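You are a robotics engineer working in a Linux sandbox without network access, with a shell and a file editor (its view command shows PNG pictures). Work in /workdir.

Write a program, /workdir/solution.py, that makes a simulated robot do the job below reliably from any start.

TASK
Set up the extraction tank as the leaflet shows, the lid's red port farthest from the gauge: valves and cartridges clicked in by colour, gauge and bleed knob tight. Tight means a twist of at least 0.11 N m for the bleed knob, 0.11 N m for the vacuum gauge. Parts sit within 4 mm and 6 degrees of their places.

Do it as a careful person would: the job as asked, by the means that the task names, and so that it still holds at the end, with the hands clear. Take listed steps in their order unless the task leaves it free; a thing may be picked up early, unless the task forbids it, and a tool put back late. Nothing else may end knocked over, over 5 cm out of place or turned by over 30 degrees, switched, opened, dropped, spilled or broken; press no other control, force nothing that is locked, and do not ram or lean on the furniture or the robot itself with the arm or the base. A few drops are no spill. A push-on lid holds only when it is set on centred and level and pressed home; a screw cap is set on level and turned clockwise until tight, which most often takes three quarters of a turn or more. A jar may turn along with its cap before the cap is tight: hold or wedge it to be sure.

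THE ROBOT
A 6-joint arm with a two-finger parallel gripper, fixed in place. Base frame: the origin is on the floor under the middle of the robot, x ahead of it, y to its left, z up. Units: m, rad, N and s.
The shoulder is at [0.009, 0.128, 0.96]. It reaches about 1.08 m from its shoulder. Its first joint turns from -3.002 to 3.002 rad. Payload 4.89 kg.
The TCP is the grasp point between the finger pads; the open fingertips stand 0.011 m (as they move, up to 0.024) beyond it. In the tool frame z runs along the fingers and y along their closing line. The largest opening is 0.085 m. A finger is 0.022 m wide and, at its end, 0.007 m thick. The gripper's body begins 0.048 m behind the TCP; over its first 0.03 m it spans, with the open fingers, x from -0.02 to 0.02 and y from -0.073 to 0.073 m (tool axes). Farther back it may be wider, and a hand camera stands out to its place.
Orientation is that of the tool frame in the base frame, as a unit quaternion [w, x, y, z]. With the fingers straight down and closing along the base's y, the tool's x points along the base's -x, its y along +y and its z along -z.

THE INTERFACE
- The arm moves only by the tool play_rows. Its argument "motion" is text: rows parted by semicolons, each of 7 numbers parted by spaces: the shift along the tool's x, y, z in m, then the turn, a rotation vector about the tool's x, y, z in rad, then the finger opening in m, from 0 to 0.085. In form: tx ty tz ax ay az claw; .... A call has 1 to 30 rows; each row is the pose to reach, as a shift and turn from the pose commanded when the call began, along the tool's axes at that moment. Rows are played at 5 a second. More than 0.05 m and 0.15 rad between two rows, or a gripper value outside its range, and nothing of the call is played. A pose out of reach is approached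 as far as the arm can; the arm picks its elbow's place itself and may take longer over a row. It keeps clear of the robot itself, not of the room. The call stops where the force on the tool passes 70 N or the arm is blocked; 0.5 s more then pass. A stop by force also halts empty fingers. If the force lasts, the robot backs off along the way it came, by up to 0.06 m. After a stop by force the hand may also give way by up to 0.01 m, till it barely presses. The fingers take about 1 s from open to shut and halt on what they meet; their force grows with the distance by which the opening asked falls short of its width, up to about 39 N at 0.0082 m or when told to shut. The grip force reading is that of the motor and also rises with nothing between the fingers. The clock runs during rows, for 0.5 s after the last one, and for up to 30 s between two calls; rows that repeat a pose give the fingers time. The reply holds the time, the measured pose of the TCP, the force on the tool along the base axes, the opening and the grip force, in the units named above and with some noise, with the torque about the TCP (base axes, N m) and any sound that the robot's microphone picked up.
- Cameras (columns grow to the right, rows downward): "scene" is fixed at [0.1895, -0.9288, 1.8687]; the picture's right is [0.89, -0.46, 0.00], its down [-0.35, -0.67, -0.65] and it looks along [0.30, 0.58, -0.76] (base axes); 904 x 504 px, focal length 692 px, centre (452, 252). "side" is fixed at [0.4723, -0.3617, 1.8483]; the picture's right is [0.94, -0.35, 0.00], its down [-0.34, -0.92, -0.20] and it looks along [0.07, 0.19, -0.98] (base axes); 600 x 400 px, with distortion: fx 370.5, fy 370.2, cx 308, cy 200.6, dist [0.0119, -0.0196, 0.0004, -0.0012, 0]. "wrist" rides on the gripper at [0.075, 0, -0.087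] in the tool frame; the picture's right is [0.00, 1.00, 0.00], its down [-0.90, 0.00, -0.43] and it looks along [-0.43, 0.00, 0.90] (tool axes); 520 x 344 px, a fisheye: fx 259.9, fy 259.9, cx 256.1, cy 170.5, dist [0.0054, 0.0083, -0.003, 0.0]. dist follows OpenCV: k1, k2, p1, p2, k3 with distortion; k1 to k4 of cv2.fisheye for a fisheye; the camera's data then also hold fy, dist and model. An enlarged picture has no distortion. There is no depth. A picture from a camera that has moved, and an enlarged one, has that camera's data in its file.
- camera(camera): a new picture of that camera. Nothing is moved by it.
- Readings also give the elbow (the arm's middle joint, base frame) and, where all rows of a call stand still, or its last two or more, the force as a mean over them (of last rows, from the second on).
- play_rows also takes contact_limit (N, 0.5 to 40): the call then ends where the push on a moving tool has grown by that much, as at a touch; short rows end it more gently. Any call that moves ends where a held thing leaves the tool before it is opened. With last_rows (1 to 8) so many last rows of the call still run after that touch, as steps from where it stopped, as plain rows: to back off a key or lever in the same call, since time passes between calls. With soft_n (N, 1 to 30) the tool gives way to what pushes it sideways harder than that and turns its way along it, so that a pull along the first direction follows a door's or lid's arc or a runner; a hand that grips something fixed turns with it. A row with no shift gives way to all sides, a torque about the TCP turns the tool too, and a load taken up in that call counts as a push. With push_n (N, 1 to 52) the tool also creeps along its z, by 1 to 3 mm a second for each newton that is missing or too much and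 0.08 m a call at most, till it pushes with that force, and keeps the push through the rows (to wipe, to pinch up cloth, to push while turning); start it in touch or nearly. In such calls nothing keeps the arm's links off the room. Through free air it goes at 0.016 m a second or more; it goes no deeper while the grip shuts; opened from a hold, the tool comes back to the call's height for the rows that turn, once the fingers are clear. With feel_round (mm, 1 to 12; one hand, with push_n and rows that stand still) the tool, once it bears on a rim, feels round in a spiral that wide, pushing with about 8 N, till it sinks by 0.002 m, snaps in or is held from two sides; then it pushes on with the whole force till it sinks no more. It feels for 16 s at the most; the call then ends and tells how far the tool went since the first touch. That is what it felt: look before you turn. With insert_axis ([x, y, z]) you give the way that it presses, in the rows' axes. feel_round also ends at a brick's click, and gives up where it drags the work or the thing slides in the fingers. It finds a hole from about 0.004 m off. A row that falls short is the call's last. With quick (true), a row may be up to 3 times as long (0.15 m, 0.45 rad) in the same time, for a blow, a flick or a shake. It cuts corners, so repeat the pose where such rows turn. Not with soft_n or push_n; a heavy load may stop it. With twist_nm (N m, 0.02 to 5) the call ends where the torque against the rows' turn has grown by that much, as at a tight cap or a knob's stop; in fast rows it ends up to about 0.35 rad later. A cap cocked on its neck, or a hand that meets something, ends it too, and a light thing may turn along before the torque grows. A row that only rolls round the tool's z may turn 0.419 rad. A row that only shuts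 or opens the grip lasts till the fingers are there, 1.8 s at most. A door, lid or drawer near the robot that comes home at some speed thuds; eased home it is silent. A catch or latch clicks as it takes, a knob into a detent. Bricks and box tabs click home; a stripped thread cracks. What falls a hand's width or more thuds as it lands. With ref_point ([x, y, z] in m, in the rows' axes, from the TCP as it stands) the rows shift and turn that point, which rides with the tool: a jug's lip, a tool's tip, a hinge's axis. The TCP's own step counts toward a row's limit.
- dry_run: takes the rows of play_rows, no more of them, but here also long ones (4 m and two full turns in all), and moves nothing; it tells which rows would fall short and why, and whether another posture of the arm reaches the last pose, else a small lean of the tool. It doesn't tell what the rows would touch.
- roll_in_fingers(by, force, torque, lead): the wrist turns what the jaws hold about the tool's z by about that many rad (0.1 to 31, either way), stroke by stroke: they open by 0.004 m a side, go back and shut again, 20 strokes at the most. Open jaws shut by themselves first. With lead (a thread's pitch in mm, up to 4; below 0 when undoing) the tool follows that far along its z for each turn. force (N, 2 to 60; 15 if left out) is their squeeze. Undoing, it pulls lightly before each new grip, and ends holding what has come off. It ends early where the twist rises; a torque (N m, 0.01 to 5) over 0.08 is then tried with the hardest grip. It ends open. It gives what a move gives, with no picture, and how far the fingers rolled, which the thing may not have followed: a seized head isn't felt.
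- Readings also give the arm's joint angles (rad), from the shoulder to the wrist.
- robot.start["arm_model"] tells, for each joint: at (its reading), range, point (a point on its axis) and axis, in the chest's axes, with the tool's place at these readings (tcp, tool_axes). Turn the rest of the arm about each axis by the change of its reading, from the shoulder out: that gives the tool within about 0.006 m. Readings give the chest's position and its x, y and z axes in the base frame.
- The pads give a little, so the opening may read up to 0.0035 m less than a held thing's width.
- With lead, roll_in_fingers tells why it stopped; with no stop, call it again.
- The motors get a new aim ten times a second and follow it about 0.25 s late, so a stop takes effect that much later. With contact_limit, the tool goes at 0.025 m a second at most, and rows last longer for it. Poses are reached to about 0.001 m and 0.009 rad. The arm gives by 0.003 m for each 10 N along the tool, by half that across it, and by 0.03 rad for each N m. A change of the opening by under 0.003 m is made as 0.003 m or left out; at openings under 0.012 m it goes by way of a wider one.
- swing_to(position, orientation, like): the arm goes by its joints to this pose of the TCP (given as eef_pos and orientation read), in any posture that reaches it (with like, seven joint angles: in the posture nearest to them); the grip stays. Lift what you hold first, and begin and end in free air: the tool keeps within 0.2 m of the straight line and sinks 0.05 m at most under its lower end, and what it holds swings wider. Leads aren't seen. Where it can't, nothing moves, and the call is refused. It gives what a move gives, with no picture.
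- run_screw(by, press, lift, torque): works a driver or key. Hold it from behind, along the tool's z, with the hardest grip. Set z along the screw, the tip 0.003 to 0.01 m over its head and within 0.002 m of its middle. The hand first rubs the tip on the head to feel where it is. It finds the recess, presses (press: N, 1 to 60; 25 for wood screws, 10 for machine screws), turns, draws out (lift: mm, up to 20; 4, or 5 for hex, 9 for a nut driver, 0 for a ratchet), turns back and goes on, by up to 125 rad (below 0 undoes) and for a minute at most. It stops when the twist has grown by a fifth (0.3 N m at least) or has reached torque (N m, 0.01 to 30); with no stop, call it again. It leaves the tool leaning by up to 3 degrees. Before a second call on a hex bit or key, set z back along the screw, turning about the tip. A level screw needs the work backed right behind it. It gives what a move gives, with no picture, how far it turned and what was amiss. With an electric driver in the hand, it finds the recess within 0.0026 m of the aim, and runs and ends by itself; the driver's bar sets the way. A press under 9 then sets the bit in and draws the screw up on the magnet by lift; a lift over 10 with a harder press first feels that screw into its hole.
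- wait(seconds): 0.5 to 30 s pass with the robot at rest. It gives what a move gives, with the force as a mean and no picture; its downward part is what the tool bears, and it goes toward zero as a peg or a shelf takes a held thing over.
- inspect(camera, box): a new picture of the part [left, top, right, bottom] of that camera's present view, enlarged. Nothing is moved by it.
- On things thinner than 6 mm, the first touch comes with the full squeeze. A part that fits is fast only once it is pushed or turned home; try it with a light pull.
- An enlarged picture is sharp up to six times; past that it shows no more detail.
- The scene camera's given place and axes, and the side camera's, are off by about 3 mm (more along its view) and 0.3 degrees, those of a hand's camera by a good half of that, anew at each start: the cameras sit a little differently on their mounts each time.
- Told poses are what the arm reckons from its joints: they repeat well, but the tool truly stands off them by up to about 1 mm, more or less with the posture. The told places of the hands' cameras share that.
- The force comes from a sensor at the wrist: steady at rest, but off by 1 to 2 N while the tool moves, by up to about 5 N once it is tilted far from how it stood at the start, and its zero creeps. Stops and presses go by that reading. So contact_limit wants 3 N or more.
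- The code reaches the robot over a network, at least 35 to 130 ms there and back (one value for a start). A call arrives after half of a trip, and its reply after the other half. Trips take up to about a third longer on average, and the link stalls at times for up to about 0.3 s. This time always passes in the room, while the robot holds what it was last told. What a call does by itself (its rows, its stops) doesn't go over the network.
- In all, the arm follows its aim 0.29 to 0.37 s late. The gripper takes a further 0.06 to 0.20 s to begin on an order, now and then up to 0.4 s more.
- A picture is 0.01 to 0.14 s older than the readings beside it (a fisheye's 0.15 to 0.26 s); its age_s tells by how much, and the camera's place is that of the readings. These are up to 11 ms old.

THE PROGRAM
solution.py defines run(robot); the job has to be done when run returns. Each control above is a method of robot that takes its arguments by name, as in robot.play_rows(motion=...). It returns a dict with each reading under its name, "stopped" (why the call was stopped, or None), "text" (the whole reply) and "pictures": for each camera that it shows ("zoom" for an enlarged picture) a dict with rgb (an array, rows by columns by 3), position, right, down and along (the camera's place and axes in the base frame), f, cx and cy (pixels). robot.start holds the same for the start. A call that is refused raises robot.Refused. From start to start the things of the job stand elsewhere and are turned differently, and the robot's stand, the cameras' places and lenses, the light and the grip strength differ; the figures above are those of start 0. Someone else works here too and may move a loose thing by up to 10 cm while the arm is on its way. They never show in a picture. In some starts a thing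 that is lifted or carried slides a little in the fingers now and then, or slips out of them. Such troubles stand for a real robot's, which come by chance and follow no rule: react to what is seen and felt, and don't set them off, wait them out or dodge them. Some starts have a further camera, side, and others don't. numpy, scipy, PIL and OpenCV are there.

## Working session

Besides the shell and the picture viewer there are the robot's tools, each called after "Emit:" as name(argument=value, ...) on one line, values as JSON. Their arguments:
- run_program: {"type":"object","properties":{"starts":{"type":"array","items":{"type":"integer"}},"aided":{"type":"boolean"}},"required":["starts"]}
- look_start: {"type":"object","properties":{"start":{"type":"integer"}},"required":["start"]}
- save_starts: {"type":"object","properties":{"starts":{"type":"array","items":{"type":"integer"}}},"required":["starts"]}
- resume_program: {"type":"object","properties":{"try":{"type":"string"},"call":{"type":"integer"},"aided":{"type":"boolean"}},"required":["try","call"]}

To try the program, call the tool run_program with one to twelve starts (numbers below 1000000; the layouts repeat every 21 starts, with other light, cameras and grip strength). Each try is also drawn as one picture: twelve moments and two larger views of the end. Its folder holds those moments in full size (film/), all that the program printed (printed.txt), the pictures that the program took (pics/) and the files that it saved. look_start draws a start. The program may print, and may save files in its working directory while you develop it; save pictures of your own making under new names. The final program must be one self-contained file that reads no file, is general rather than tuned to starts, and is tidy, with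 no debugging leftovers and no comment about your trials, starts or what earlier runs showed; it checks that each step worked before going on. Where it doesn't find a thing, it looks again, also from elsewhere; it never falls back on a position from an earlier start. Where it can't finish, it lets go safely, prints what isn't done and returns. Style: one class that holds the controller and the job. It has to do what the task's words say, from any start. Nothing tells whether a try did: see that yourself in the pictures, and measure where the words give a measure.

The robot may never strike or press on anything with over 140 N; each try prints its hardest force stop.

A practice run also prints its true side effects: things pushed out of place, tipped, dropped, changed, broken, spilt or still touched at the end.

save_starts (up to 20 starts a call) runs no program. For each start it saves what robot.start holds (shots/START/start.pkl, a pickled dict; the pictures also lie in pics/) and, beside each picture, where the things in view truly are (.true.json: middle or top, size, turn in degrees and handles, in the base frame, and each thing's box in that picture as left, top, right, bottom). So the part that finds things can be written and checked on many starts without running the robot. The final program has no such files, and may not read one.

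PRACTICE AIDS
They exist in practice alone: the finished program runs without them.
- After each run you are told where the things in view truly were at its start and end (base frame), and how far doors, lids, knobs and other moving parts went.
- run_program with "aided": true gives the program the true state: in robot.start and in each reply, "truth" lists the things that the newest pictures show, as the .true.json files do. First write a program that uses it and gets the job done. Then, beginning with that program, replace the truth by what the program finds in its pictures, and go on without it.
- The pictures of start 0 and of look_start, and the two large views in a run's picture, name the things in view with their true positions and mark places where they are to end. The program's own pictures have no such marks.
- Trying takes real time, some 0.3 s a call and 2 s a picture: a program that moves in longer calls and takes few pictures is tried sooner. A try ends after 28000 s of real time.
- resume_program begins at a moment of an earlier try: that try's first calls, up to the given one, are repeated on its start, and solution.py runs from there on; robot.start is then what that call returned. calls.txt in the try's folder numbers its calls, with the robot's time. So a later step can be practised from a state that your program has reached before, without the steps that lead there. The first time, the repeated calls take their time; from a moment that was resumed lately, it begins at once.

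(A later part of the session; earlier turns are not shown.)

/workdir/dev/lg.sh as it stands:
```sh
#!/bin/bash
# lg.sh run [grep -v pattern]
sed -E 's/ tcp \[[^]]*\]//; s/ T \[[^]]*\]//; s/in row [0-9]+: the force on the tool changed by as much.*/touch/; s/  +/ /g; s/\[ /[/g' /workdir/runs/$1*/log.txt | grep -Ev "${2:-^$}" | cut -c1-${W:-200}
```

Emit:
resume_program(try="020_start0", call=55, aided=true)

```text
start 0: the program crashed; ended at 1365 s after 690 calls; force stops 0; side effects: xt board is still touched; picture: runs/021_start0/film.png
truly, at the start (base frame, m): vial holder middle [0.582, 0.186, 0.781], turned -97.0 degrees; collecting vial middle [0.724, -0.32, 0.776], turned 90.0 degrees; collecting vial middle [0.616, -0.221, 0.776], turned 28.0 degrees; collecting vial middle [0.687, -0.315, 0.776], turned -139.0 degrees; collecting vial middle [0.565, -0.505, 0.776], turned 5.0 degrees; tank lid middle [0.767, 0.1, 0.776], turned -90.0 degrees; red flow valve middle [0.648, 0.058, 0.756], turned -120.0 degrees; red cartridge middle [0.701, -0.423, 0.757], turned 72.0 degrees; yellow flow valve middle [0.706, 0.165, 0.756], turned 77.0 degrees; yellow cartridge middle [0.69, -0.544, 0.757], turned -172.0 degrees; green flow valve middle [0.634, -0.006, 0.756], turned 4.0 degrees; green cartridge middle [0.717, -0.357, 0.757], turned 105.0 degrees; blue flow valve middle [0.677, 0.126, 0.768], turned -90.0 degrees; blue cartridge middle [0.667, -0.464, 0.788], turned -90.0 degrees; bleed knob middle [0.742, -0.586, 0.753], turned 162.0 degrees; vacuum gauge middle [0.774, -0.428, 0.769], turned -36.0 degrees
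truly, at the end (base frame, m): vial holder middle [0.795, -0.152, 0.789], turned -90.0 degrees; collecting vial middle [0.795, -0.185, 0.787], turned 76.0 degrees; collecting vial middle [0.795, -0.08, 0.787], turned -2.0 degrees; collecting vial middle [0.795, -0.12, 0.787], turned -137.0 degrees; collecting vial middle [0.795, -0.224, 0.787], turned -10.0 degrees; tank lid middle [0.792, -0.152, 0.842], turned -90.0 degrees; red flow valve middle [0.792, -0.08, 0.836], turned -81.0 degrees; red cartridge middle [0.699, -0.423, 0.757], turned 154.0 degrees; yellow flow valve middle [0.703, 0.167, 0.757], turned 160.0 degrees; yellow cartridge middle [0.69, -0.542, 0.757], turned 106.0 degrees; green flow valve middle [0.634, -0.003, 0.757], turned 88.0 degrees; green cartridge middle [0.718, -0.357, 0.757], turned 26.0 degrees; blue flow valve middle [0.677, 0.126, 0.768], turned -90.0 degrees; blue cartridge middle [0.667, -0.464, 0.788], turned -90.0 degrees; bleed knob middle [0.766, -0.281, 0.801], turned 166.0 degrees; vacuum gauge middle [0.81, -0.281, 0.809], turned -44.0 degrees
Traceback (most recent call last):
  File "solution.py", line 1545, in run
    TankSetup(robot).work()
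    ~~~~~~~~~~~~~~~~~~~~~^^
  File "solution.py", line 1541, in work
    self.attempt(place, self.things[name], fasten)
    ~~~~~~~~~~~~^^^^^^^^^^^^^^^^^^^^^^^^^^^^^^^^^^
  File "solution.py", line 1633, in _new_attempt
    return _attempt(self, step, thing, *a)
  File "solution.py", line 1530, in attempt
    raise Trouble(f'the {thing.name} could not be put in its place')
<run_path>.Trouble: the yellow valve could not be put in its place
```

```bash
cd /workdir; dev/lg.sh 021 "late|closed|checkpoint| push |follow|examine" | head -130
```

```text
[82|64] plan angle=0 firm=4.4 foot=15.1 rise=0.0 merit=10.8 open=39.6 bleed knob w 85.3 F [0.8 0.2 -0.4] 
[102|77] in hand bleed knob at [767.4 -280.7 824.2] tilt 0.4 q 0.93 moved [0.7 0.4 -1.7] [-0.2 0.1 -0. ] | err [1.4 0.3 0.2] tilt 1 (3)
[107|82] lowered 9.3 bleed knob w 21.6 F [0.1 -0.2 -0.1] touch
[113|85] pull 5.4 bleed knob w 21.6 F [-0.6 -0.1 -1.5] 
[339|153] twists [0.11 0.12 0.11 0.14 0.14 0.15 0.16 0.18] h 0.6 n 26 bleed knob w 21.6 F [-0.4 -1.2 2.1] 
[360|170] plan angle=0 firm=4.1 foot=31.9 rise=0.0 merit=10.5 open=60.0 vacuum gauge w 28.4 F [-0.1 -0.6 -0.1] 
[381|183] in hand vacuum gauge at [812.9 -280.3 832.5] tilt 0.9 q 0.84 moved [1. 0.3 -1.3] [-0.6 -0.5 0. ] | err [1.9 -0.3 -0.5] tilt 1 (7)
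[386|188] lowered 4.9 vacuum gauge w 41.0 F [-0.6 -1.5 -0.9] touch
[391|191] pull 5.0 vacuum gauge w 41.0 F [-1.5 0.9 -1.7] 
[544|244] twists [0.07 0.09 0.11] h 0.7 n 21 vacuum gauge w 41.0 F [-0.3 -0.5 -0.2] 
[554|250] twists [0.11 0.14 0.15 0.15 0.15] h 0.5 n 22 vacuum gauge w 42.1 F [-0.9 -2.3 -0.2] 
[576|267] plan angle=0 firm=5.0 foot=29.0 rise=0.0 merit=11.4 open=34.0 vial holder w 49.7 F [0.3 -0.3 -0.5] 
[594|277] in hand vial holder at [793.4 -150.3 875.9] tilt 0.3 q 0.84 moved [0.7 -0.8 0.6] [-0.1 -0.1 0.1] | err [0.4 0.7 0.9] tilt 0 (11)
[603|281] lowered 0.8 vial holder w 15.8 F [0.4 0.3 -1. ] touch
[613|289] confirm vial holder at [794.9 -151.9 789.9] tilt 0.0 q 0.89 moved [1.6 -1.2 0.4] [-0. 0. -179.7] | err [0.9 0.1 0.9] tilt 0 (13)
mouth [np.float64(0.27), 0.0]
[625|298] plan angle=0 firm=5.0 foot=36.0 rise=0.0 merit=11.4 open=38.0 vial 1 w 25.9 F [-0.1 -0.5 -0.5] 
[647|311] in hand vial 1 at [796.5 -224. 822.7] tilt 0.9 q 0.76 moved [0.1 0.7 0.4] [0.4 -1. 0. ] | err [1.5 0. 0.7] tilt 1 (16)
[653|316] lowered 0.6 vial 1 w 20.2 F [0.6 -1. -0.7] touch
[663|324] confirm vial holder at [795.2 -152. 789.5] tilt 0.2 q 0.87 moved [1.8 -1.5 0.1] [-1.000e-01 -2.000e-01 -1.797e+02] | err [1.2 0. 0.5] tilt 0 (18)
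[663|324] confirm vial 1 at [796.1 -223.8 786.3] tilt 0.4 q 0.81 moved [-0.3 -0.2 -0.4] [0.1 -0.2 -0. ] | err [1.1 0.2 -0.7] tilt 0 (19)
mouth [np.float64(0.29), 0.0]
[673|333] plan angle=0 firm=4.8 foot=43.0 rise=0.0 merit=11.2 open=38.0 vial 2 w 29.5 F [0.2 -0.8 -0.8] 
[693|346] in hand vial 2 at [795.4 -183.4 822.1] tilt 1.1 q 0.73 moved [0.1 0.1 0.7] [-0.8 -0.5 -0. ] | err [1.4 0.6 0.1] tilt 1 (22)
[699|351] lowered 0.8 vial 2 w 20.2 F [0.8 -1. -0.3] touch
[708|359] confirm vial holder at [795.1 -151.9 790.2] tilt 0.2 q 0.85 moved [1.8 -1.4 0.8] [4.000e-01 1.000e-01 -1.795e+02] | err [1.1 0.1 1.2] tilt 0 (24)
[708|359] confirm vial 2 at [795.6 -183.7 787.1] tilt 1.7 q 0.50 moved [-0.3 -0.2 -0.1] [-1.4 0.7 -0. ] | err [1.6 0.3 0.1] tilt 0 (25)
mouth [np.float64(0.39), 0.0]
[719|368] plan angle=0 firm=5.0 foot=36.0 rise=0.0 merit=11.4 open=38.0 vial 3 w 29.9 F [0.2 -0.6 0.2] 
[739|381] in hand vial 3 at [796.7 -119.6 822.6] tilt 1.6 q 0.82 moved [0.9 0.5 0.3] [0.4 -1.1 0. ] | err [0.7 0.4 0.6] tilt 1 (28)
[746|386] lowered -0.2 vial 3 w 20.2 F [0.7 -0.5 0.3] touch
[755|394] confirm vial holder at [795.8 -152.2 790.3] tilt 0.3 q 0.92 moved [2.3 -1.5 0.9] [0.3 0.4 -179.8] | err [0.8 -0.2 1.3] tilt 0 (30)
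[755|394] confirm vial 3 at [795.9 -120.4 787.3] tilt 0.9 q 0.49 moved [-0.2 0.2 -0.2] [0.8 -0.9 0. ] | err [0.9 -0.4 0.3] tilt 0 (31)
mouth [np.float64(0.18), 0.0]
[766|403] plan angle=0 firm=5.0 foot=36.0 rise=0.0 merit=11.4 open=38.0 vial 4 w 29.5 F [0.7 -0.5 -0.2] 
[786|416] in hand vial 4 at [796. -79.6 823.1] tilt 0.5 q 0.71 moved [0.6 0.2 -0.2] [-0.2 -0.4 -0. ] | err [1. -0.6 0.1] tilt 0 (34)
[792|421] lowered -0.2 vial 4 w 20.2 F [-0.1 0.5 0.4] touch
[802|429] confirm vial holder at [795.8 -152.3 790.3] tilt 0.4 q 0.91 moved [2.4 -1.5 0.8] [0.2 0.7 -179.8] | err [0.8 -0.3 1.3] tilt 0 (36)
[802|429] confirm vial 4 at [795.7 -79.6 787.1] tilt 0.1 q 0.80 moved [-0.1 -0.7 -0.7] [0.5 -0.1 0. ] | err [0.7 0.4 0.1] tilt 0 (37)
[814|438] plan angle=0 firm=5.0 foot=1.0 rise=0.0 merit=11.5 open=33.6 lid w 29.5 F [0.5 -0.5 -0.7] 
[833|451] in hand lid at [792.8 -150.1 864.3] tilt 0.6 q 0.81 moved [0.2 0.9 0.6] [-0.2 0.4 0.1] | err [0.8 0.9 -0.7] tilt 0 (40)
[839|456] lowered 1.0 lid w 15.5 F [0.9 0.1 -0.6] touch
[848|464] confirm lid at [792.8 -151.7 841.1] tilt 0.1 q 0.96 moved [-0.4 -0.4 0.6] [-0.2 0.1 0.2] | err [0.8 0.3 -0.9] tilt 0 (42)
[859|473] restage upright=False angle=None red valve w 25.9 F [0.4 -0.4 0.1] 
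[886|486] in hand red valve at [643.2 -150.7 773.5] tilt 88.4 q 0.89 moved [0.5 -0.2 0. ] [0.1 1.8 -0. ] | err [1.2 0.3 0.5] tilt 89 (45)
[891|491] lowered -0.9 red valve w 36.0 F [1.1 -0.6 0.4] touch
[906|502] plan angle=-45 firm=5.0 foot=13.5 rise=8.0 merit=8.0 open=34.7 red valve w 46.1 F [0.8 -0.5 0.3] 
[930|515] in hand red valve at [792.9 -78.7 872.2] tilt 0.7 q 0.87 moved [-0. 0.4 0.1] [-0.1 0.5 -0. ] | err [0.9 0.3 -0.8] tilt 2 (48)
[936|520] lowered 12.4 red valve w 16.9 F [0.2 0.1 1.6] touch
[947|528] press touch 14.2 red valve w 0.0 F [1.2 -0.9 1.1] touch
[949|529] press 8 12.7 red valve w 0.0 F [1.2 0.8 6.5] 
[952|530] press 16 4.3 red valve w 0.0 F [1. 2.1 11.3] 
 call 531 play_rows: heard: snap
[954|531] press 24 -1.1 red valve w 0.0 F [-0.2 4.1 20.5] heard: snap
[956|532] press 32 -1.2 red valve w 0.0 F [-2. 5.1 30.9] 
[958|533] press 40 -1.3 red valve w 0.0 F [-2.6 5.1 39. ] 
[960|534] press 50 -1.4 red valve w 0.0 F [-4.7 5.6 48.7] 
[969|541] confirm red valve at [792.9 -80.4 836.7] tilt 0.1 q 0.90 moved [-0. -0.3 -0.3] [0.1 -0. -0. ] | err [0.9 -0.4 0.7] tilt 1 (50)
[998|559] restage upright=False angle=0.6544984694978736 blue valve w 0.0 F [0.2 -0.8 0.3] 
[1025|568] TROUBLE the blue valve did not come up w 20.5 F [0.6 1.2 -0.1] touch
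[1067|594] restage upright=False angle=0.6544984694978736 blue valve w 27.4 F [0.6 -0.7 0.4] 
[1094|604] TROUBLE the blue valve did not come up w 20.5 F [-0.2 0. -0.3] touch
[1136|630] restage upright=False angle=0.6544984694978736 blue valve w 27.4 F [0.2 -0.3 0.4] 
[1163|640] TROUBLE the blue valve did not come up w 20.5 F [1.1 -0.9 0.3] touch
[1205|666] restage upright=False angle=0.6544984694978736 blue valve w 27.4 F [0.5 -0.2 0.6] 
[1229|673] TROUBLE the blue valve did not come up w 20.5 F [-0.3 0.5 0.3] touch
[1270|699] restage upright=False angle=0.6544984694978736 blue valve w 27.4 F [-0.2 -0.5 -0.2] 
[1297|709] TROUBLE the blue valve did not come up w 20.5 F [0.4 0.3 0. ] touch
[1338|735] restage upright=False angle=0.6544984694978736 blue valve w 27.4 F [0.8 -0.5 0.4] 
[1365|745] TROUBLE the blue valve did not come up w 20.5 F [0.9 -0.8 -0.9] touch
```

```bash
cd /workdir; for d in runs/010_*; do echo $d $(stat -c %y $d/pics/001_*.png | head -1| cut -c12-19) $(stat -c %y $d/printed.txt | cut -c12-19) $(stat -c %y $d/views.pkl | cut -c12-19) $(tail -1 $d/calls.txt); done; ls -l --time-style=full-iso runs/021_start0/*.state | awk '{print $7,$9}' | cut -c1-8,19-; grep -E "examine (yellow|blue)" runs/021_start0/log.txt | head -3; grep checkpoint runs/021_start0/log.txt
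```

```text
runs/010_start0 00:00:00 04:33:00 04:33:51 55 75.0 s inspect
runs/010_start1 00:00:00 04:33:01 04:33:50 55 73.7 s inspect
runs/010_start10 00:00:00 04:33:00 04:33:50 55 75.8 s inspect
runs/010_start14 00:00:00 04:33:01 04:33:51 55 78.2 s inspect
runs/010_start15 00:00:00 04:33:30 04:34:19 55 76.3 s inspect
runs/010_start17 00:00:00 04:33:14 04:34:03 55 76.0 s inspect
runs/010_start2 00:00:00 04:33:28 04:34:17 55 77.7 s inspect
runs/010_start3 00:00:00 04:33:13 04:34:05 55 81.4 s inspect
runs/010_start5 00:00:00 04:33:15 04:34:06 55 81.9 s inspect
runs/010_start7 00:00:00 04:33:14 04:34:04 55 79.0 s inspect
11:38:44 runs/021_start0/cp0055.state
11:46:06 runs/021_start0/cp0161.state
11:51:57 runs/021_start0/cp0258.state
11:52:49 runs/021_start0/cp0289.state
11:53:39 runs/021_start0/cp0324.state
11:54:27 runs/021_start0/cp0359.state
11:55:17 runs/021_start0/cp0394.state
11:56:05 runs/021_start0/cp0429.state
11:56:53 runs/021_start0/cp0464.state
11:59:50 runs/021_start0/cp0541.state
[981|550] examine yellow valve at [703.9 166.6 757.5] tilt 93.4 q 0.72 | err [ 0.9 -0.4  0.5] tilt 93 (51)
[998|559] examine blue valve at [678.1 125.6 768.8] tilt 0.0 q 0.91 | err [ 1.1 -0.4  0.8] tilt 0 (52)
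[1050|585] examine yellow valve at [703.7 166.6 757.7] tilt 94.1 q 0.68 | err [ 0.7 -0.4  0.7] tilt 93 (55)
== checkpoint 55 before bleed knob
== checkpoint 161 before vacuum gauge
== checkpoint 258 before vial holder
== checkpoint 289 before vial 1
== checkpoint 324 before vial 2
== checkpoint 359 before vial 3
== checkpoint 394 before vial 4
== checkpoint 429 before lid
== checkpoint 464 before red valve
== checkpoint 541 before yellow valve
```

```bash
cd /workdir && ls && wc -l src/*.py && cat src/a_head.py
```

```text
dev
pics
runs
shots
solution.py
src
start0
  255 src/a_head.py
  407 src/b_vision.py
   90 src/bb_grips.py
  235 src/c_control.py
  157 src/d_job.py
  178 src/e_hand.py
  223 src/f_steps.py
 1545 total
"""Sets up the extraction tank in the order of its leaflet.

Bleed knob, gauge, vial holder, vials, lid, valves, cartridges. Things are found by matching
their shapes to pictures of the hand camera, grips are planned against these shapes, and each
step is checked by force, sound or sight before the next one begins.

A pose is a 4 x 4 matrix in the base frame. Shapes are written in millimetres; all else is in
metres, radians and newtons.
"""
import contextlib
import functools
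import itertools
from types import SimpleNamespace as Record

import cv2
import numpy as np
from scipy.spatial.transform import Rotation

MM = 1e-3
X, Y, Z = np.eye(3)
SURFACES = ('red', 'yellow', 'green', 'blue', 'brass', 'brown', 'black', 'white', 'hole', 'mat', 'grey')
LID_PORTS = {'red': 72, 'yellow': 32, 'green': -32, 'blue': -72}
TANK_PORTS = {'bleed knob': (-26, -130, 50), 'vacuum gauge': (18, -130, 50)}
VIAL_HOLES = {'vial 1': 72, 'vial 2': 32, 'vial 3': -32, 'vial 4': -72}
THREAD_LEAD = 1.5 * MM / (2 * np.pi)
TIGHT = 0.11


class Trouble(Exception):
    """A step of the job did not work."""


# ---------------------------------------------------------------- geometry

def frame(position=(0, 0, 0), turn=(0, 0, 0)):
    """The pose with this position and this rotation vector or matrix."""
    pose = np.eye(4)
    pose[:3, :3] = turn if np.ndim(turn) == 2 else cv2.Rodrigues(np.array(turn, float))[0]
    pose[:3, 3] = position
    return pose


def inverse(pose):
    return frame(-pose[:3, :3].T @ pose[:3, 3], pose[:3, :3].T)


def apply(pose, points):
    return np.asarray(points) @ pose[:3, :3].T + pose[:3, 3]


def rotation_vector(pose):
    return Rotation.from_matrix(pose[:3, :3]).as_rotvec()


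def unit(vector):
    return vector / (np.linalg.norm(vector, axis=-1, keepdims=True) + 1e-12)


def raised(pose, height):
    return frame(height * Z) @ pose


def nudged(pose, step, pivot):
    """The pose after a shift step[:3] and a turn step[3:] about pivot, all in its own axes."""
    return pose @ frame(pivot + step[:3], step[3:]) @ frame(-pivot)


def lean(pose):
    """The angle between the pose's z and the vertical."""
    return np.arccos(np.clip(pose[2, 2], -1, 1))


def heading(pose):
    return np.arctan2(pose[1, 0], pose[0, 0])


def level_grid(low, high, cell):
    """Points at height zero that fill the rectangle between two corners."""
    ticks = [np.arange(first, last, cell) for first, last in zip(low, high)]
    return np.stack(np.meshgrid(*ticks, [0.0], indexing='ij'), -1)[:, :, 0]


# ---------------------------------------------------------------- shapes

def prism(colour, z, half, at=(0, 0), edges='all'):
    """An upright cylinder (half is its radius) or box (half is its half size in x and y).

    edges tells which of its edges show: 'all', only the 'top', all but the top ('foot') or 'none'.
    """
    is_round = np.ndim(half) == 0
    half = np.broadcast_to(half, 2) * MM
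    at = np.array(at) * MM
    if is_round:
        angles = np.linspace(0, 2 * np.pi, 20, endpoint=False)
        outline = np.c_[np.cos(angles), np.sin(angles)] * half
    else:
        outline = np.array([(1, 1), (-1, 1), (-1, -1), (1, -1)]) * half
    corners = np.array([(*point, level * MM) for level in z for point in outline + at])
    return Record(colour=colour, low=z[0] * MM, high=z[1] * MM, half=half, at=at,
                  radius=half[0] if is_round else 0.0, corners=corners, edges=edges)


def shape(kind, prisms, anchor=0, grip=None, flat=False, least=0.4):
    """A thing's shape.

    anchor is the prism by which it is spotted, grip the radius and the span along z of what to
    hold it by, and least the match from which on it counts as seen.
    """
    corners = np.vstack([part.corners for part in prisms])
    middle = (corners.min(0) + corners.max(0)) / 2
    return Record(kind=kind, prisms=prisms, anchor=prisms[anchor], grip=grip and np.array(grip) * MM,
                  flat=flat, least=least, corners=corners, middle=middle,
                  size=np.linalg.norm(corners - middle, axis=1).max())


def valve_shape(colour):
    return shape('valve', [prism('white', (0, 20), 2.5), prism(colour, (20, 36), 8.35),
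                           prism(None, (36, 36), 4.2, edges='top')], 1, (8.35, 20, 36))


def cartridge_shape(colour):
    return shape('cartridge', [prism('white', (0, 9), 2.1), prism('white', (9, 43), 7.85),
                               prism(colour, (43, 67), 7.85), prism('white', (67, 72.5), 7.85, edges='none'),
                               prism('white', (72.5, 74), 10)], 2, (7.85, 9, 72))


KNOB = shape('knob', [prism('brass', (0, 10), 5), prism('brass', (10, 14), 7),
                      prism('brass', (14, 26), 10.8)], 2, (10.8, 14, 26), least=0.3)
GAUGE = shape('gauge', [prism('brass', (0, 10), 5), prism('brass', (10, 24), 7),
                        prism('black', (24, 41.5), 21, edges='foot'), prism('white', (42, 42), 19.2, edges='top')],
              2, (21, 24, 42))
VIAL = shape('vial', [prism('brown', (0, 56), 10)], 0, (10, 0, 56), least=0.25)
VIAL_MOUTH = shape('mouth', [prism(None, (56, 56), 8.7, edges='top')])
HOLDER = shape('holder', [prism('white', (-22, -20), (33, 88), edges='top'),
                          prism('white', (-22, 0), (20, 92), edges='top'),
                          *[prism('hole', (0.01, 0.01), 10.55, (0, y), edges='top') for y in VIAL_HOLES.values()],
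                          prism('white', (0, 28), 4.5, edges='none'),
                          prism('white', (28, 44), 8, edges='none')], 3, (8, 28, 44), flat=True)
LID = shape('lid', [prism(None, (-18, -10), (35, 95), edges='none'),
                    prism('white', (-10, 0), (44, 104), edges='top'),
                    *[prism(colour, (0.01, 0.01), 12.35, (0, y), edges='top') for colour, y in LID_PORTS.items()],
                    *[prism(None, (0.02, 0.02), 4, (0, y), edges='top') for y in LID_PORTS.values()],
                    prism('black', (0, 22), 7.8, edges='none')], 2, (7.8, 0, 22), flat=True)
TANK = shape('tank', [prism('white', (0, 38), (42, 22), (0, -124), edges='top'),
                      *[prism('brass', (38, z), 10, (x, y)) for x, y, z in TANK_PORTS.values()],
                      *[prism(None, (z, z), 6.3, (x, y), edges='top') for x, y, z in TANK_PORTS.values()],
                      prism(None, (14, 24), (5, 13), (0, -159), edges='none'),
                      *[prism('glass', (0, 80), (3, 102), (x, 0), edges='none') for x in (-39, 39)],
                      *[prism('glass', (0, 80), (42, 3), (0, y), edges='none') for y in (-99, 99)]], 1, flat=True)
RIM = shape('rim', [prism('glass', (80, 80), (42, 102), edges='top'),
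                    prism('glass', (37, 37), (42, 22), (0, -124), edges='top')], flat=True)
MAT = shape('mat', [prism('mat', (-8, 0), (164.5, 379), (-64.5, -19), edges='none'),
                    prism('grey', (0, 23), (10, 88), (-115, 250), edges='top'),
                    prism('grey', (0, 12), (10, 88), (-125, -288), edges='top'),
                    prism('grey', (0, 13), (12.5, 52.5), (-45, -300), edges='top'),
                    prism('grey', (0, 14), (17.7, 95.7), (-195, -288), edges='top'),
                    *[prism('grey', (0, 10), (33, 6), (-22, y), edges='none') for y in (195, 295)]], flat=True)
LEAFLET = shape('leaflet', [prism('white', (0, 300), (2, 250))])
LEAFLET_PLACE = frame((0.13, -0.01, -0.008), 0.55 * Y)


def outline_distance(part, points):
    """The signed distance of points from a prism's outline, seen along z."""
    excess = np.abs(points[..., :2] - part.at) - part.half + part.radius
    outside = np.hypot(np.maximum(excess[..., 0], 0), np.maximum(excess[..., 1], 0))
    return outside + np.minimum(np.maximum(excess[..., 0], excess[..., 1]), 0) - part.radius


def prism_distance(part, points):
    """The signed distance of points from a prism."""
    across = outline_distance(part, points)
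    along = np.maximum(part.low - points[..., 2], points[..., 2] - part.high)
    return np.hypot(np.maximum(across, 0), np.maximum(along, 0)) + np.minimum(np.maximum(across, along), 0)


def hidden(prisms, points, eye):
    """Which of the points the prisms hide from the eye."""
    rays = unit(eye - points)
    rise = np.where(np.abs(rays[:, 2]) < 1e-6, 1e-6, rays[:, 2])
    covered = np.zeros(len(points), bool)
    for part in prisms:
        if part.colour == 'glass' or part.high == part.low:
            continue
        ends = (np.array([[part.low - 1e-5], [part.high + 1e-5]]) - points[:, 2]) / rise
        first, last = np.maximum(ends.min(0), 0.5 * MM), np.minimum(ends.max(0), 1.0)
        nearest = np.sum((part.at - points[:, :2]) * rays[:, :2], 1) / (np.sum(rays[:, :2] ** 2, 1) + 1e-9)
        probes = points + rays * np.array([first, last, np.clip(nearest, first, last)])[..., None]
        covered |= (first <= last) & (outline_distance(part, probes).min(0) < -0.1 * MM)
    return covered


def visible_edges(model, eye, spacing):
    """Points on the edges that a shape shows to the eye, with the edges' directions there."""
    lines = []

    def add_line(start, end):
        steps = np.linspace(0.08, 0.92, max(2, int(np.linalg.norm(end - start) / spacing)))[:, None]
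        lines.append(np.hstack([start + steps * (end - start), np.tile(unit(end - start), (len(steps), 1))]))

    for part in model.prisms:
        if part.edges == 'none':
            continue
        if not part.radius:
            for start, end in zip(part.corners[4:], np.roll(part.corners[4:], 1, 0)):
                add_line(start, end)
            continue
        angles = np.linspace(0, 2 * np.pi, max(12, int(6.3 * part.radius / spacing)), endpoint=False)
        ring = np.c_[np.cos(angles), np.sin(angles), 0 * angles]
        for level in {'all': (part.low, part.high), 'top': (part.high,), 'foot': (part.low,)}[part.edges]:
            if part.high > part.low or eye[2] > level:
                lines.append(np.hstack([ring * part.radius + (*part.at, level), np.cross(Z, ring)]))
        offset = np.r_[eye[:2] - part.at, 0]
        ratio = part.radius / (np.linalg.norm(offset) + 1e-9)
        if part.edges != 'top' and ratio < 0.7:
            for side in (-1, 1):
                out = part.radius * (ratio * unit(offset) + side * np.sqrt(1 - ratio ** 2) * np.cross(Z, unit(offset)))
                add_line(out + (*part.at, part.low), out + (*part.at, part.high))
    edges = np.vstack(lines)
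    return edges[~hidden(model.prisms, edges[:, :3], eye)]


# ---------------------------------------------------------------- the hand

def fingertip(opening):
    """How far the fingertips stand beyond the TCP."""
    return np.sqrt(0.0571 ** 2 - (opening / 2 - 0.005) ** 2) - 0.0329


def finger_boxes(opening):
    """Opposite corners, in the tool frame, of boxes round the pads and links of both fingers."""
    half, tip = opening / 2, fingertip(opening)
    boxes = [((-0.011, half, tip - 0.038), (0.011, half + 0.007, tip)),
             ((-0.008, half + 0.007, tip - 0.038), (0.008, half + 0.013, tip - 0.006)),
             ((-0.015, half + 0.002, tip - 0.06), (0.015, half + 0.031, tip - 0.036)),
             ((-0.02, 0, -0.1), (0.02, max(0.056, half + 0.031), tip - 0.058))]
    return [np.array(box) * (1, side, 1) for box in boxes for side in (1, -1)]


def box_points(box, spacing):
    """Points on the faces of a box."""
    ticks = [np.linspace(a, b, 2 + int(abs(b - a) / spacing)) for a, b in box.T]
    grid = np.array(list(itertools.product(*ticks)))
    return grid[np.isclose(grid[:, None], box).any((1, 2))]


@functools.lru_cache(None)
def hand_points(opening):
    """Points in the tool frame on the ends of the fingers, and on the rest of the hand and its camera."""
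    boxes = finger_boxes(opening) + [np.array([(0.04, -0.016, -0.125), (0.1, 0.016, -0.08)]),
                                     np.array([(-0.06, -0.02, -0.12), (-0.03, 0.02, -0.078)])]
    barrel = [(0.04 * np.cos(angle), 0.04 * np.sin(angle), z)
              for angle in np.arange(0, 6.28, 0.35) for z in np.arange(-0.2, -0.07, 0.012)]
    return (np.vstack([box_points(box, 0.004) for box in boxes[:4]]),
            np.vstack([box_points(box, 0.012) for box in boxes[4:]] + [barrel]))
```

```bash
cd /workdir && cat src/b_vision.py
```

```text
# ---------------------------------------------------------------- pictures

def ramp(values, low, high):
    return np.clip((values - low) / (high - low), 0, 1)


def surface_maps(rgb, pixel):
    """For each of SURFACES, how much each pixel looks like it, from -1 to 1; pixel is a pixel's size."""
    hue, saturation, value = cv2.split(cv2.cvtColor(cv2.GaussianBlur(rgb, (0, 0), 0.6), cv2.COLOR_RGB2HSV))

    def tint(middle, spread, least):
        off = np.abs((hue - middle + 180) % 360 - 180)
        return ramp(off, spread + 3, spread - 3) * ramp(saturation, least - 0.1, least + 0.1) * ramp(value, 0.06, 0.14)

    reach = int(0.03 / pixel) | 1
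    around = cv2.morphologyEx(value, cv2.MORPH_CLOSE, np.ones((reach, reach), np.uint8))
    pale = ramp(saturation, 0.26, 0.14)
    maps = dict(red=tint(357, 14, 0.45), yellow=tint(54, 13, 0.45), green=tint(125, 32, 0.4),
                blue=tint(225, 17, 0.5), brass=tint(58, 28, 0.38), brown=0.35 + 0.65 * tint(19, 13, 0.35),
                black=ramp(value, 0.42, 0.26) * ramp(saturation * value, 0.085, 0.05),
                white=pale * ramp(value, 0.35, 0.55), mat=tint(186, 20, 0.25),
                hole=ramp(value / (around + 0.01), 0.9, 0.75) * ramp(saturation, 0.45, 0.3),
                grey=ramp(saturation, 0.33, 0.2))
    return np.array([2 * maps[name] - 1 for name in SURFACES], np.float32)


def make_view(picture, distance):
    """A picture without distortion, made ready for matching things about that far away."""
    rgb = picture['rgb'].astype(np.float32) / 255
    camera = frame(picture['position'], np.array([picture['right'], picture['down'], picture['along']]).T)
    return Record(rgb=rgb, told=camera, camera=camera, f=picture['f'], pixel=distance / picture['f'],
                  centre=np.array([picture['cx'], picture['cy']]) - 0.5, clear=np.ones(rgb.shape[:2], np.uint8),
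                  lab=cv2.GaussianBlur(cv2.cvtColor(rgb, cv2.COLOR_RGB2Lab), (0, 0), 0.8),
                  maps=surface_maps(rgb, distance / picture['f']))


def project(view, points):
    local = (points - view.camera[:3, 3]) @ view.camera[:3, :3]
    return view.centre + view.f * local[..., :2] / np.maximum(local[..., 2:], 0.01)


def sample(image, pixels):
    """The image's values at a two-dimensional array of pixel positions; zero outside it."""
    return cv2.remap(image, pixels.astype(np.float32), None, cv2.INTER_LINEAR)


def fill_hull(image, pixels, value):
    cv2.fillConvexPoly(image, cv2.convexHull(np.clip(pixels * 16, -1e5, 1e5).astype(np.int32)), value, shift=4)


def blank(view, mask, model, pose):
    """Clears the pixels of a thing in a mask."""
    for part in model.prisms:
        if part.colour != 'glass':
            fill_hull(mask, project(view, apply(pose, part.corners)), 0)


def share_in_view(view, model, pose):
    return sample(view.clear, project(view, apply(pose, model.corners))[None]).mean()


def colour_match(model, pose, views):
    """The area over which the views agree with the shape's colours less that where they don't,
    and that as a share of all that is seen of it. White counts less, as many things are white."""
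    agreed = seen = 0.0
    for view in views:
        pixels = project(view, apply(pose, model.corners))
        low = np.maximum(pixels.min(0), 0).astype(int)
        high = np.minimum(pixels.max(0) + 2, view.clear.shape[::-1]).astype(int)
        if (high <= low).any():
            continue
        window = np.s_[low[1]:high[1], low[0]:high[0]]
        eye = (view.camera[:3, 3] - pose[:3, 3]) @ pose[:3, 2]
        outlines = np.split(pixels - low, np.cumsum([len(part.corners) for part in model.prisms])[:-1])
        labels = np.zeros((high - low)[::-1], np.uint8)
        for part, outline in sorted(zip(model.prisms, outlines),
                                    key=lambda pair: -max(pair[0].low - eye, eye - pair[0].high)):
            if part.colour != 'glass' and (part.high > part.low or eye > part.high):
                fill_hull(labels, outline, SURFACES.index(part.colour) + 1 if part.colour else 0)
        labels *= view.unclaimed[window]
        area = (np.linalg.norm(apply(pose, model.middle) - view.camera[:3, 3]) / view.f) ** 2
        for colour in {part.colour for part in model.prisms} & set(SURFACES):
            index = SURFACES.index(colour)
            values = view.maps[index][window][labels == index + 1]
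            weight = area * (1.0 if colour != 'white' else 0.7 if model.kind == 'gauge' else 0.25)
            agreed += weight * values.sum()
            seen += weight * len(values)
    return agreed, agreed / (seen + 1e-9)


def climb(score, pose, pivot, steps, rounds=3):
    """Moves a pose to where a score is highest, by ever smaller steps along and about its own axes."""
    best = score(pose)
    moves = [move for move in np.diag(steps) if move.any()]
    for scale in 0.5 ** np.arange(rounds):
        for _ in range(12):
            before = best
            for move in moves:
                for sign in (scale, -scale):
                    trial = nudged(pose, sign * move, pivot)
                    if (value := score(trial)) > best:
                        best, pose = value, trial
                        break
            if best == before:
                break
    return pose


def fit_colours(model, pose, views, steps, rounds=3):
    """Moves a pose to where the shape's colours match best."""
    pivot = model.middle if model.flat else anchor_point(model)
    return climb(lambda trial: colour_match(model, trial, views)[0], pose, pivot, steps, rounds)


def fit_rim(pose, views, reach):
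    """Fits the tank's pose to the outline of its glass rim and block, which are paler than the mat.

    Gives the pose and the share of the outline in view that shows so.
    """
    edges = visible_edges(RIM, Z, 3 * MM)
    edges = edges[np.abs(edges[:, 1] + RIM.anchor.half[1]) > MM]
    points, outward = edges[:, :3], np.cross(Z, edges[:, 3:])
    chromas = [np.linalg.norm(view.lab[..., 1:], axis=2) + 3 for view in views]

    def contrasts(trial, gaps, shifts=np.zeros(1)):
        """How much paler it is inside than outside each point, shifted across its edge, and how often it is seen."""
        total = count = 0
        middles = points + shifts[:, None, None] * np.abs(outward)
        for (view, chroma), gap in itertools.product(zip(views, chromas), gaps):
            outside, inside = (project(view, apply(trial, middles + side * MM * outward)) for side in (gap, -gap))
            seen = np.sum((apply(inverse(trial), view.camera[:3, 3]) - points) * outward, 1) < 0.004
            seen = seen * sample(view.inner, outside) * sample(view.inner, inside)
            total += seen * np.clip(1 - sample(chroma, inside) / (sample(chroma, outside) + 1e-6), -0.3, 0.3)
            count += seen
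        return total, count

    shifts = np.arange(-reach, reach, MM)
    trials = []
    for angle in np.arange(-6 * reach, 6 * reach, 0.008):
        turned = pose @ frame(turn=angle * Z)
        sums = contrasts(turned, (1, 2.5, 4.5), shifts)[0] @ np.abs(outward[:, :2])
        trials.append((sums.max(0).sum(), turned @ frame(np.r_[shifts[sums.argmax(0)], 0])))
    pose = climb(lambda trial: contrasts(trial, (0.3, 0.6))[0].sum(), max(trials, key=lambda pair: pair[0])[1],
                 RIM.middle, [0.5 * MM, 0.5 * MM, 0, 0, 0, 0.004], 4)
    total, count = contrasts(pose, (1,))
    return pose, total.sum() / (0.3 * count.sum() + 1)


def anchor_point(model):
    return np.r_[model.anchor.at, (model.anchor.low + model.anchor.high) / 2]


def measure_edges(model, pose, view, reach):
    """Looks for the shape's edges within reach of where the pose puts them.

    Gives the edge points, the edges' normals in the picture, how far along these the edges
    were found in pixels, and how distinct they were.
    """
    eye = apply(inverse(pose), view.camera[:3, 3])
    pixel = np.linalg.norm(eye - model.middle) / view.f
    edges = visible_edges(model, eye, max(0.8 * MM, 4 * pixel))
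    points = apply(pose, edges[:, :3])
    pixels = project(view, points)
    usable = sample(view.inner, pixels[None])[0] > 0
    points, pixels, edges = points[usable], pixels[usable], edges[usable]
    if not len(points):
        return points, pixels, np.zeros(0), np.zeros(0)
    along = unit(project(view, points + 1e-4 * edges[:, 3:] @ pose[:3, :3].T) - pixels)
    normals = np.c_[-along[:, 1], along[:, 0]]
    span = max(2.0, reach / pixel)
    offsets = np.arange(-np.ceil(span) - 1, np.ceil(span) + 1.1, 0.5)
    lines = pixels[:, None] + normals[:, None] * offsets[:, None]
    profile = sum(sample(view.lab, lines + shift * along[:, None]) for shift in (-1.5, 0, 1.5)) / 3
    slope = np.linalg.norm((profile[:, 2:] - profile[:, :-2]) * (0.7, 1, 1), axis=2)
    left, middle, right = slope[:, :-2], slope[:, 1:-1], slope[:, 2:]
    peaks = np.sqrt(middle) * (middle >= left) * (middle >= right) * np.exp(-(offsets[2:-2] / span) ** 2)
    best = np.arange(len(points)), peaks.argmax(1)
    fine = (right - left)[best] / (4 * np.maximum((2 * middle - left - right)[best], 1e-6))
    strength = ramp(middle[best], 0.6, 3.0) * (peaks[best] > 0)
    return points, normals, offsets[2:-2][best[1]] + np.clip(fine, -0.5, 0.5), strength


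def edge_equations(model, pose, view, reach):
    """Weighted linear equations for a nudge of the pose (6 columns) and of the camera (6 more),
    scaled to the error that an edge may well have."""
    points, normals, offsets, strength = measure_edges(model, pose, view, reach)
    local = apply(inverse(view.camera), points)
    gradient = view.f / local[:, 2:] * np.c_[normals, -np.sum(normals * local[:, :2], 1) / local[:, 2]]
    own = gradient @ view.camera[:3, :3].T @ pose[:3, :3]
    arm = apply(inverse(pose), points) - model.middle
    matrix = np.hstack([own, np.cross(arm, own), -gradient, -np.cross(local, gradient)])
    error = np.maximum(0.7, 0.4 * reach * view.f / local[:, 2])
    return matrix / error[:, None], offsets / error, strength * min(0.5, 100 / (len(points) + 1))


def robust_step(matrix, offsets, strength, drift, spread):
    """Solves edge equations, distrusting large offsets, with the total drift kept within spread."""
    step = np.zeros(len(spread))
    for width in (3, 2, 1, 1):
        weights = strength / (1 + ((offsets - matrix @ step) / width) ** 2) ** 2
        step = np.linalg.solve(matrix.T @ (matrix * weights[:, None]) + np.diag(spread ** -2.0),
                               matrix.T @ (weights * offsets) - drift / spread ** 2)
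    return step


def fit_edges(model, pose, views, spread, reaches=(2.0, 1.2, 0.8, 0.5, 0.4)):
    """Fits a pose to the edges in the views; spread is how far it may be off along and about its axes."""
    drift = np.zeros(6)
    for reach in reaches:
        matrix, offsets, strength = map(np.concatenate, zip(*[
            edge_equations(model, pose, view, reach * MM) for view in views]))
        step = robust_step(matrix[:, :6], offsets, strength, drift, np.array(spread))
        pose, drift = nudged(pose, step, model.middle), drift + step
    return pose


def fit_camera(things, views, correction, reaches):
    """Fits the poses of level things and the hand camera's place on its mount together.

    Gives the new correction of the camera's told place, and sets the views' cameras by it.
    """
    spread = np.r_[np.tile([0.005, 0.005, 0.005, 1e-4, 1e-4, 0.05], len(things)), [0.002] * 3, [0.003] * 3]
    for reach in reaches:
        for view in views:
            view.camera = view.told @ correction
        rows = []
        for (index, thing), view in itertools.product(enumerate(things), views):
            matrix, offsets, strength = edge_equations(thing.model, thing.pose, view, reach * MM)
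            own = np.kron(np.eye(len(things))[index], matrix[:, :6])
            rows.append((np.hstack([own, matrix[:, 6:]]), offsets, strength))
        drift = np.r_[np.zeros(6 * len(things)), correction[:3, 3], rotation_vector(correction)]
        steps = robust_step(*map(np.concatenate, zip(*rows)), drift, spread).reshape(-1, 6)
        for thing, step in zip(things, steps):
            thing.pose = nudged(thing.pose, step, thing.model.middle)
        correction = correction @ frame(steps[-1, :3], steps[-1, 3:])
    return correction


def edge_match(model, pose, views):
    """The share of the shape's visible edges that the views show."""
    found = []
    for view in views:
        _, _, offsets, strength = measure_edges(model, pose, view, 0.5 * MM)
        found.append(strength * (np.abs(offsets) < max(0.9, 0.35 * MM / view.pixel)))
    found = np.concatenate(found)
    return found.mean() if len(found) else 0.0


def spots(model, views, region, count):
    """The places where the views best agree on a patch of the colour and size of the shape's anchor.

    region is the mat's pose and two opposite corners of a rectangle in its plane.
    """
    origin, low, high = region
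    cell = 2.5 * MM
    levels = np.arange(0.008, 0.035, 0.005) if model.flat else np.arange(0, 0.066, 0.006)
    grid = level_grid(low, high, cell)
    radii = np.hypot(*np.mgrid[-12:13, -12:13]) * cell / model.anchor.radius
    is_ring = model.kind == 'gauge'
    kernel = np.exp(-((radii - 0.85) / 0.15) ** 2 if is_ring else -2 * radii ** 2)
    images = []
    for view in views:
        image = np.maximum(view.maps[SURFACES.index(model.anchor.colour)], 0) * view.unclaimed
        image = cv2.blur(cv2.dilate(image, np.ones((5, 5))) if is_ring else image, (3, 3))
        images.append(np.dstack([image, view.unclaimed.astype(np.float32)]))
    volume = []
    for level in levels:
        points = apply(origin, grid + level * Z)
        seen = sum(sample(image, project(view, points)) for view, image in zip(views, images))
        volume.append(cv2.filter2D(seen[..., 0] / np.maximum(seen[..., 1] + 0.2, 2), -1, kernel / kernel.sum()))
    volume = np.array(volume)
    places = []
    while len(places) < count and volume.max() > 0.12:
        k, i, j = np.unravel_index(volume.argmax(), volume.shape)
        places.append(apply(origin, grid[i, j] + levels[k] * Z))
        volume[:, np.linalg.norm(grid - grid[i, j], axis=2) < 1.2 * model.anchor.radius + 6 * MM] = 0
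    return places


def guesses_at(model, place):
    """The poses, coarsely, in which a thing may be when its anchor was spotted at a place."""
    if model.flat:
        return [frame(place, angle * Z) @ frame(-anchor_point(model)) for angle in np.radians(np.arange(0, 360, 7.5))]
    turns = [frame(turn=angle * Z) @ frame(turn=tip * Y)
             for tip, step in ((np.pi / 2, 22.5), (np.pi / 4, 45)) for angle in np.radians(np.arange(0, 360, step))]
    poses = [frame(place) @ turn @ frame(-anchor_point(model)) for turn in turns + [frame(), frame(turn=np.pi * Y)]]
    return poses + [raised(pose, share * (model.anchor.low - model.anchor.high))
                    for pose in poses[-2:] for share in (0.25, 0.5)]


def is_standing(pose):
    return abs(pose[2, 2]) > np.cos(0.35)


def stood_up(model, pose):
    """A round thing's pose with its axis set exactly vertical."""
    turn = frame(turn=np.pi * Y * (pose[2, 2] < 0))
    return frame(apply(pose, anchor_point(model))) @ turn @ frame(-anchor_point(model))


def best_views(model, pose, views, count=4):
    """The views that show a thing from nearest by."""
    showing = [view for view in views if share_in_view(view, model, pose) > 0.6]
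    return sorted(showing, key=lambda view: np.linalg.norm(view.camera[:3, 3] - pose[:3, 3]))[:count]


def match(model, pose, views):
    """How well the views show a shape at a pose, from 0 to 1."""
    return (max(colour_match(model, pose, views)[1], 0) + edge_match(model, pose, views)) / 2


def settle(model, pose, views):
    """Fits a roughly known pose of a thing at rest to the views; gives it with how well it matches."""
    if model.flat:
        pose = fit_colours(model, pose, views, [3 * MM, 3 * MM, 4 * MM, 0, 0, 0.04])
        tilt = 1e-4 if model.kind == 'tank' else 0.1
        spread = [0.01, 0.01, 0.01, tilt, tilt, 0.1]
        pose = fit_edges(model, pose, views, spread, (5, 4, 3, 3, 2, 2))
    else:
        if not is_standing(pose):
            pose = fit_colours(model, pose, views, [2.5 * MM, 2.5 * MM, 2.5 * MM, 0.16, 0.16, 0])
        tilt = 1e-4 if is_standing(pose) else 0.2
        if is_standing(pose):
            pose = fit_colours(model, stood_up(model, pose), views, [2.5 * MM, 2.5 * MM, 4 * MM, 0, 0, 0])
        spread = [0.003, 0.003, 0.003, tilt, tilt, 1e-4]
        pose = fit_edges(model, pose, views, spread, (3, 2.5))
    pose = fit_edges(model, pose, views, spread)
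    return pose, match(model, pose, views)


def mouth_up(pose, views):
    """A vial's pose, or else the vial end for end, whichever puts its mouth where the views show a lip."""
    def evidence(trial):
        facing = [view for view in views if unit(apply(inverse(trial), view.camera[:3, 3]) - VIAL_MOUTH.middle)[2] > 0.4]
        return edge_match(VIAL_MOUTH, trial, facing) - 0.35 if facing else 0.0

    log('mouth', [round(evidence(p), 2) for p in (pose, nudged(pose, np.r_[0, 0, 0, np.pi * X], VIAL.middle))])
    return max(pose, nudged(pose, np.r_[0, 0, 0, np.pi * X], VIAL.middle), key=evidence)


def oddness(model, pose, mat):
    """How much a pose speaks against itself: upside down, floating, or sunk into the bench or a stand."""
    local = inverse(mat) @ pose
    foot = apply(local, model.corners)[:, 2].min()
    body = apply(local, model.anchor.corners)
    sunk = 0 if is_standing(pose) else min(prism_distance(stand, body).min() for stand in MAT.prisms[1:])
    return (0.12 * (pose[2, 2] < -0.94) + 0.2 * ramp(sunk, -0.002, -0.006)
            + 0.3 * (ramp(foot, -0.011, -0.03) + ramp(foot, 0.016, 0.04)))


def search(model, views, region, known=()):
    """The pose, clear of known things, at which a shape best matches the views within a region
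    of the bench, and how well it does."""
    guesses = []
    for place in spots(model, views, region, {'holder': 20, 'gauge': 12}.get(model.kind, 7)):
        near = sorted(views, key=lambda view: np.linalg.norm(view.camera[:3, 3] - place))
        near = [view for view in near if sample(view.clear, project(view, place)[None, None])[0, 0]][:4]
        scored = sorted(((colour_match(model, pose, near)[0] / max(len(near), 2), pose)
                         for pose in guesses_at(model, place)), key=lambda pair: -pair[0])
        guesses += scored[:1] + [pair for pair in scored if pair[1][2, 2] > 0.99 and pair is not scored[0]][:1]

    def judged(pose):
        if len(near := best_views(model, pose, views)) < 2:
            return None, 0.0
        pose, quality = settle(model, pose, near)
        if any(overlap(model, pose, *other) for other in known):
            return None, 0.0
        return pose, quality - oddness(model, pose, region[0])

    guesses = sorted(guesses, key=lambda pair: -pair[0])[:24 if model.kind == 'gauge' else 7]
    results = [judged(pose) for _, pose in guesses]
    pose, quality = max([(None, 0.0)] + results, key=lambda pair: pair[1])
    if pose is None or model.flat:
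        return pose, quality
    turns = [np.pi * X] if is_standing(pose) else [pose[2, :3] * quarter * np.pi / 2 for quarter in (1, 2, 3)]
    results = [judged(nudged(pose, np.r_[0, 0, 0, turn], anchor_point(model))) for turn in turns]
    return max([(pose, quality)] + results, key=lambda pair: pair[1])


def overlap(first, first_pose, second, second_pose):
    """Whether two shapes would stand in one another."""
    def inside(model, pose, point):
        return min(prism_distance(part, apply(inverse(pose), point)) for part in model.prisms) < 3 * MM

    return (inside(first, first_pose, apply(second_pose, anchor_point(second)))
            or inside(second, second_pose, apply(first_pose, anchor_point(first))))


def identify(things, views, region, known):
    """Searches the views for things, the most distinct first, each claiming its pixels."""
    found = {}
    while things:
        distinct = [thing for thing in things if found.get(id(thing.model), (None, 0))[1] > 0.65]
        for thing in distinct or things:
            if id(thing.model) not in found:
                found[id(thing.model)] = search(thing.model, views, region, known)
        thing = max(distinct or things, key=lambda thing: found[id(thing.model)][1] - thing.model.least)
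        pose, quality = found.pop(id(thing.model))
        if quality < thing.model.least:
            return
        thing.pose, known = pose, known + [(thing.model, pose)]
        for view in views:
            blank(view, view.unclaimed, thing.model, pose)
        things = [other for other in things if other is not thing]
        found = {id(other.model): rival for other in things if (rival := found.get(id(other.model)))
                 and rival[1] > 0.65 and not overlap(thing.model, pose, other.model, rival[0])}
```

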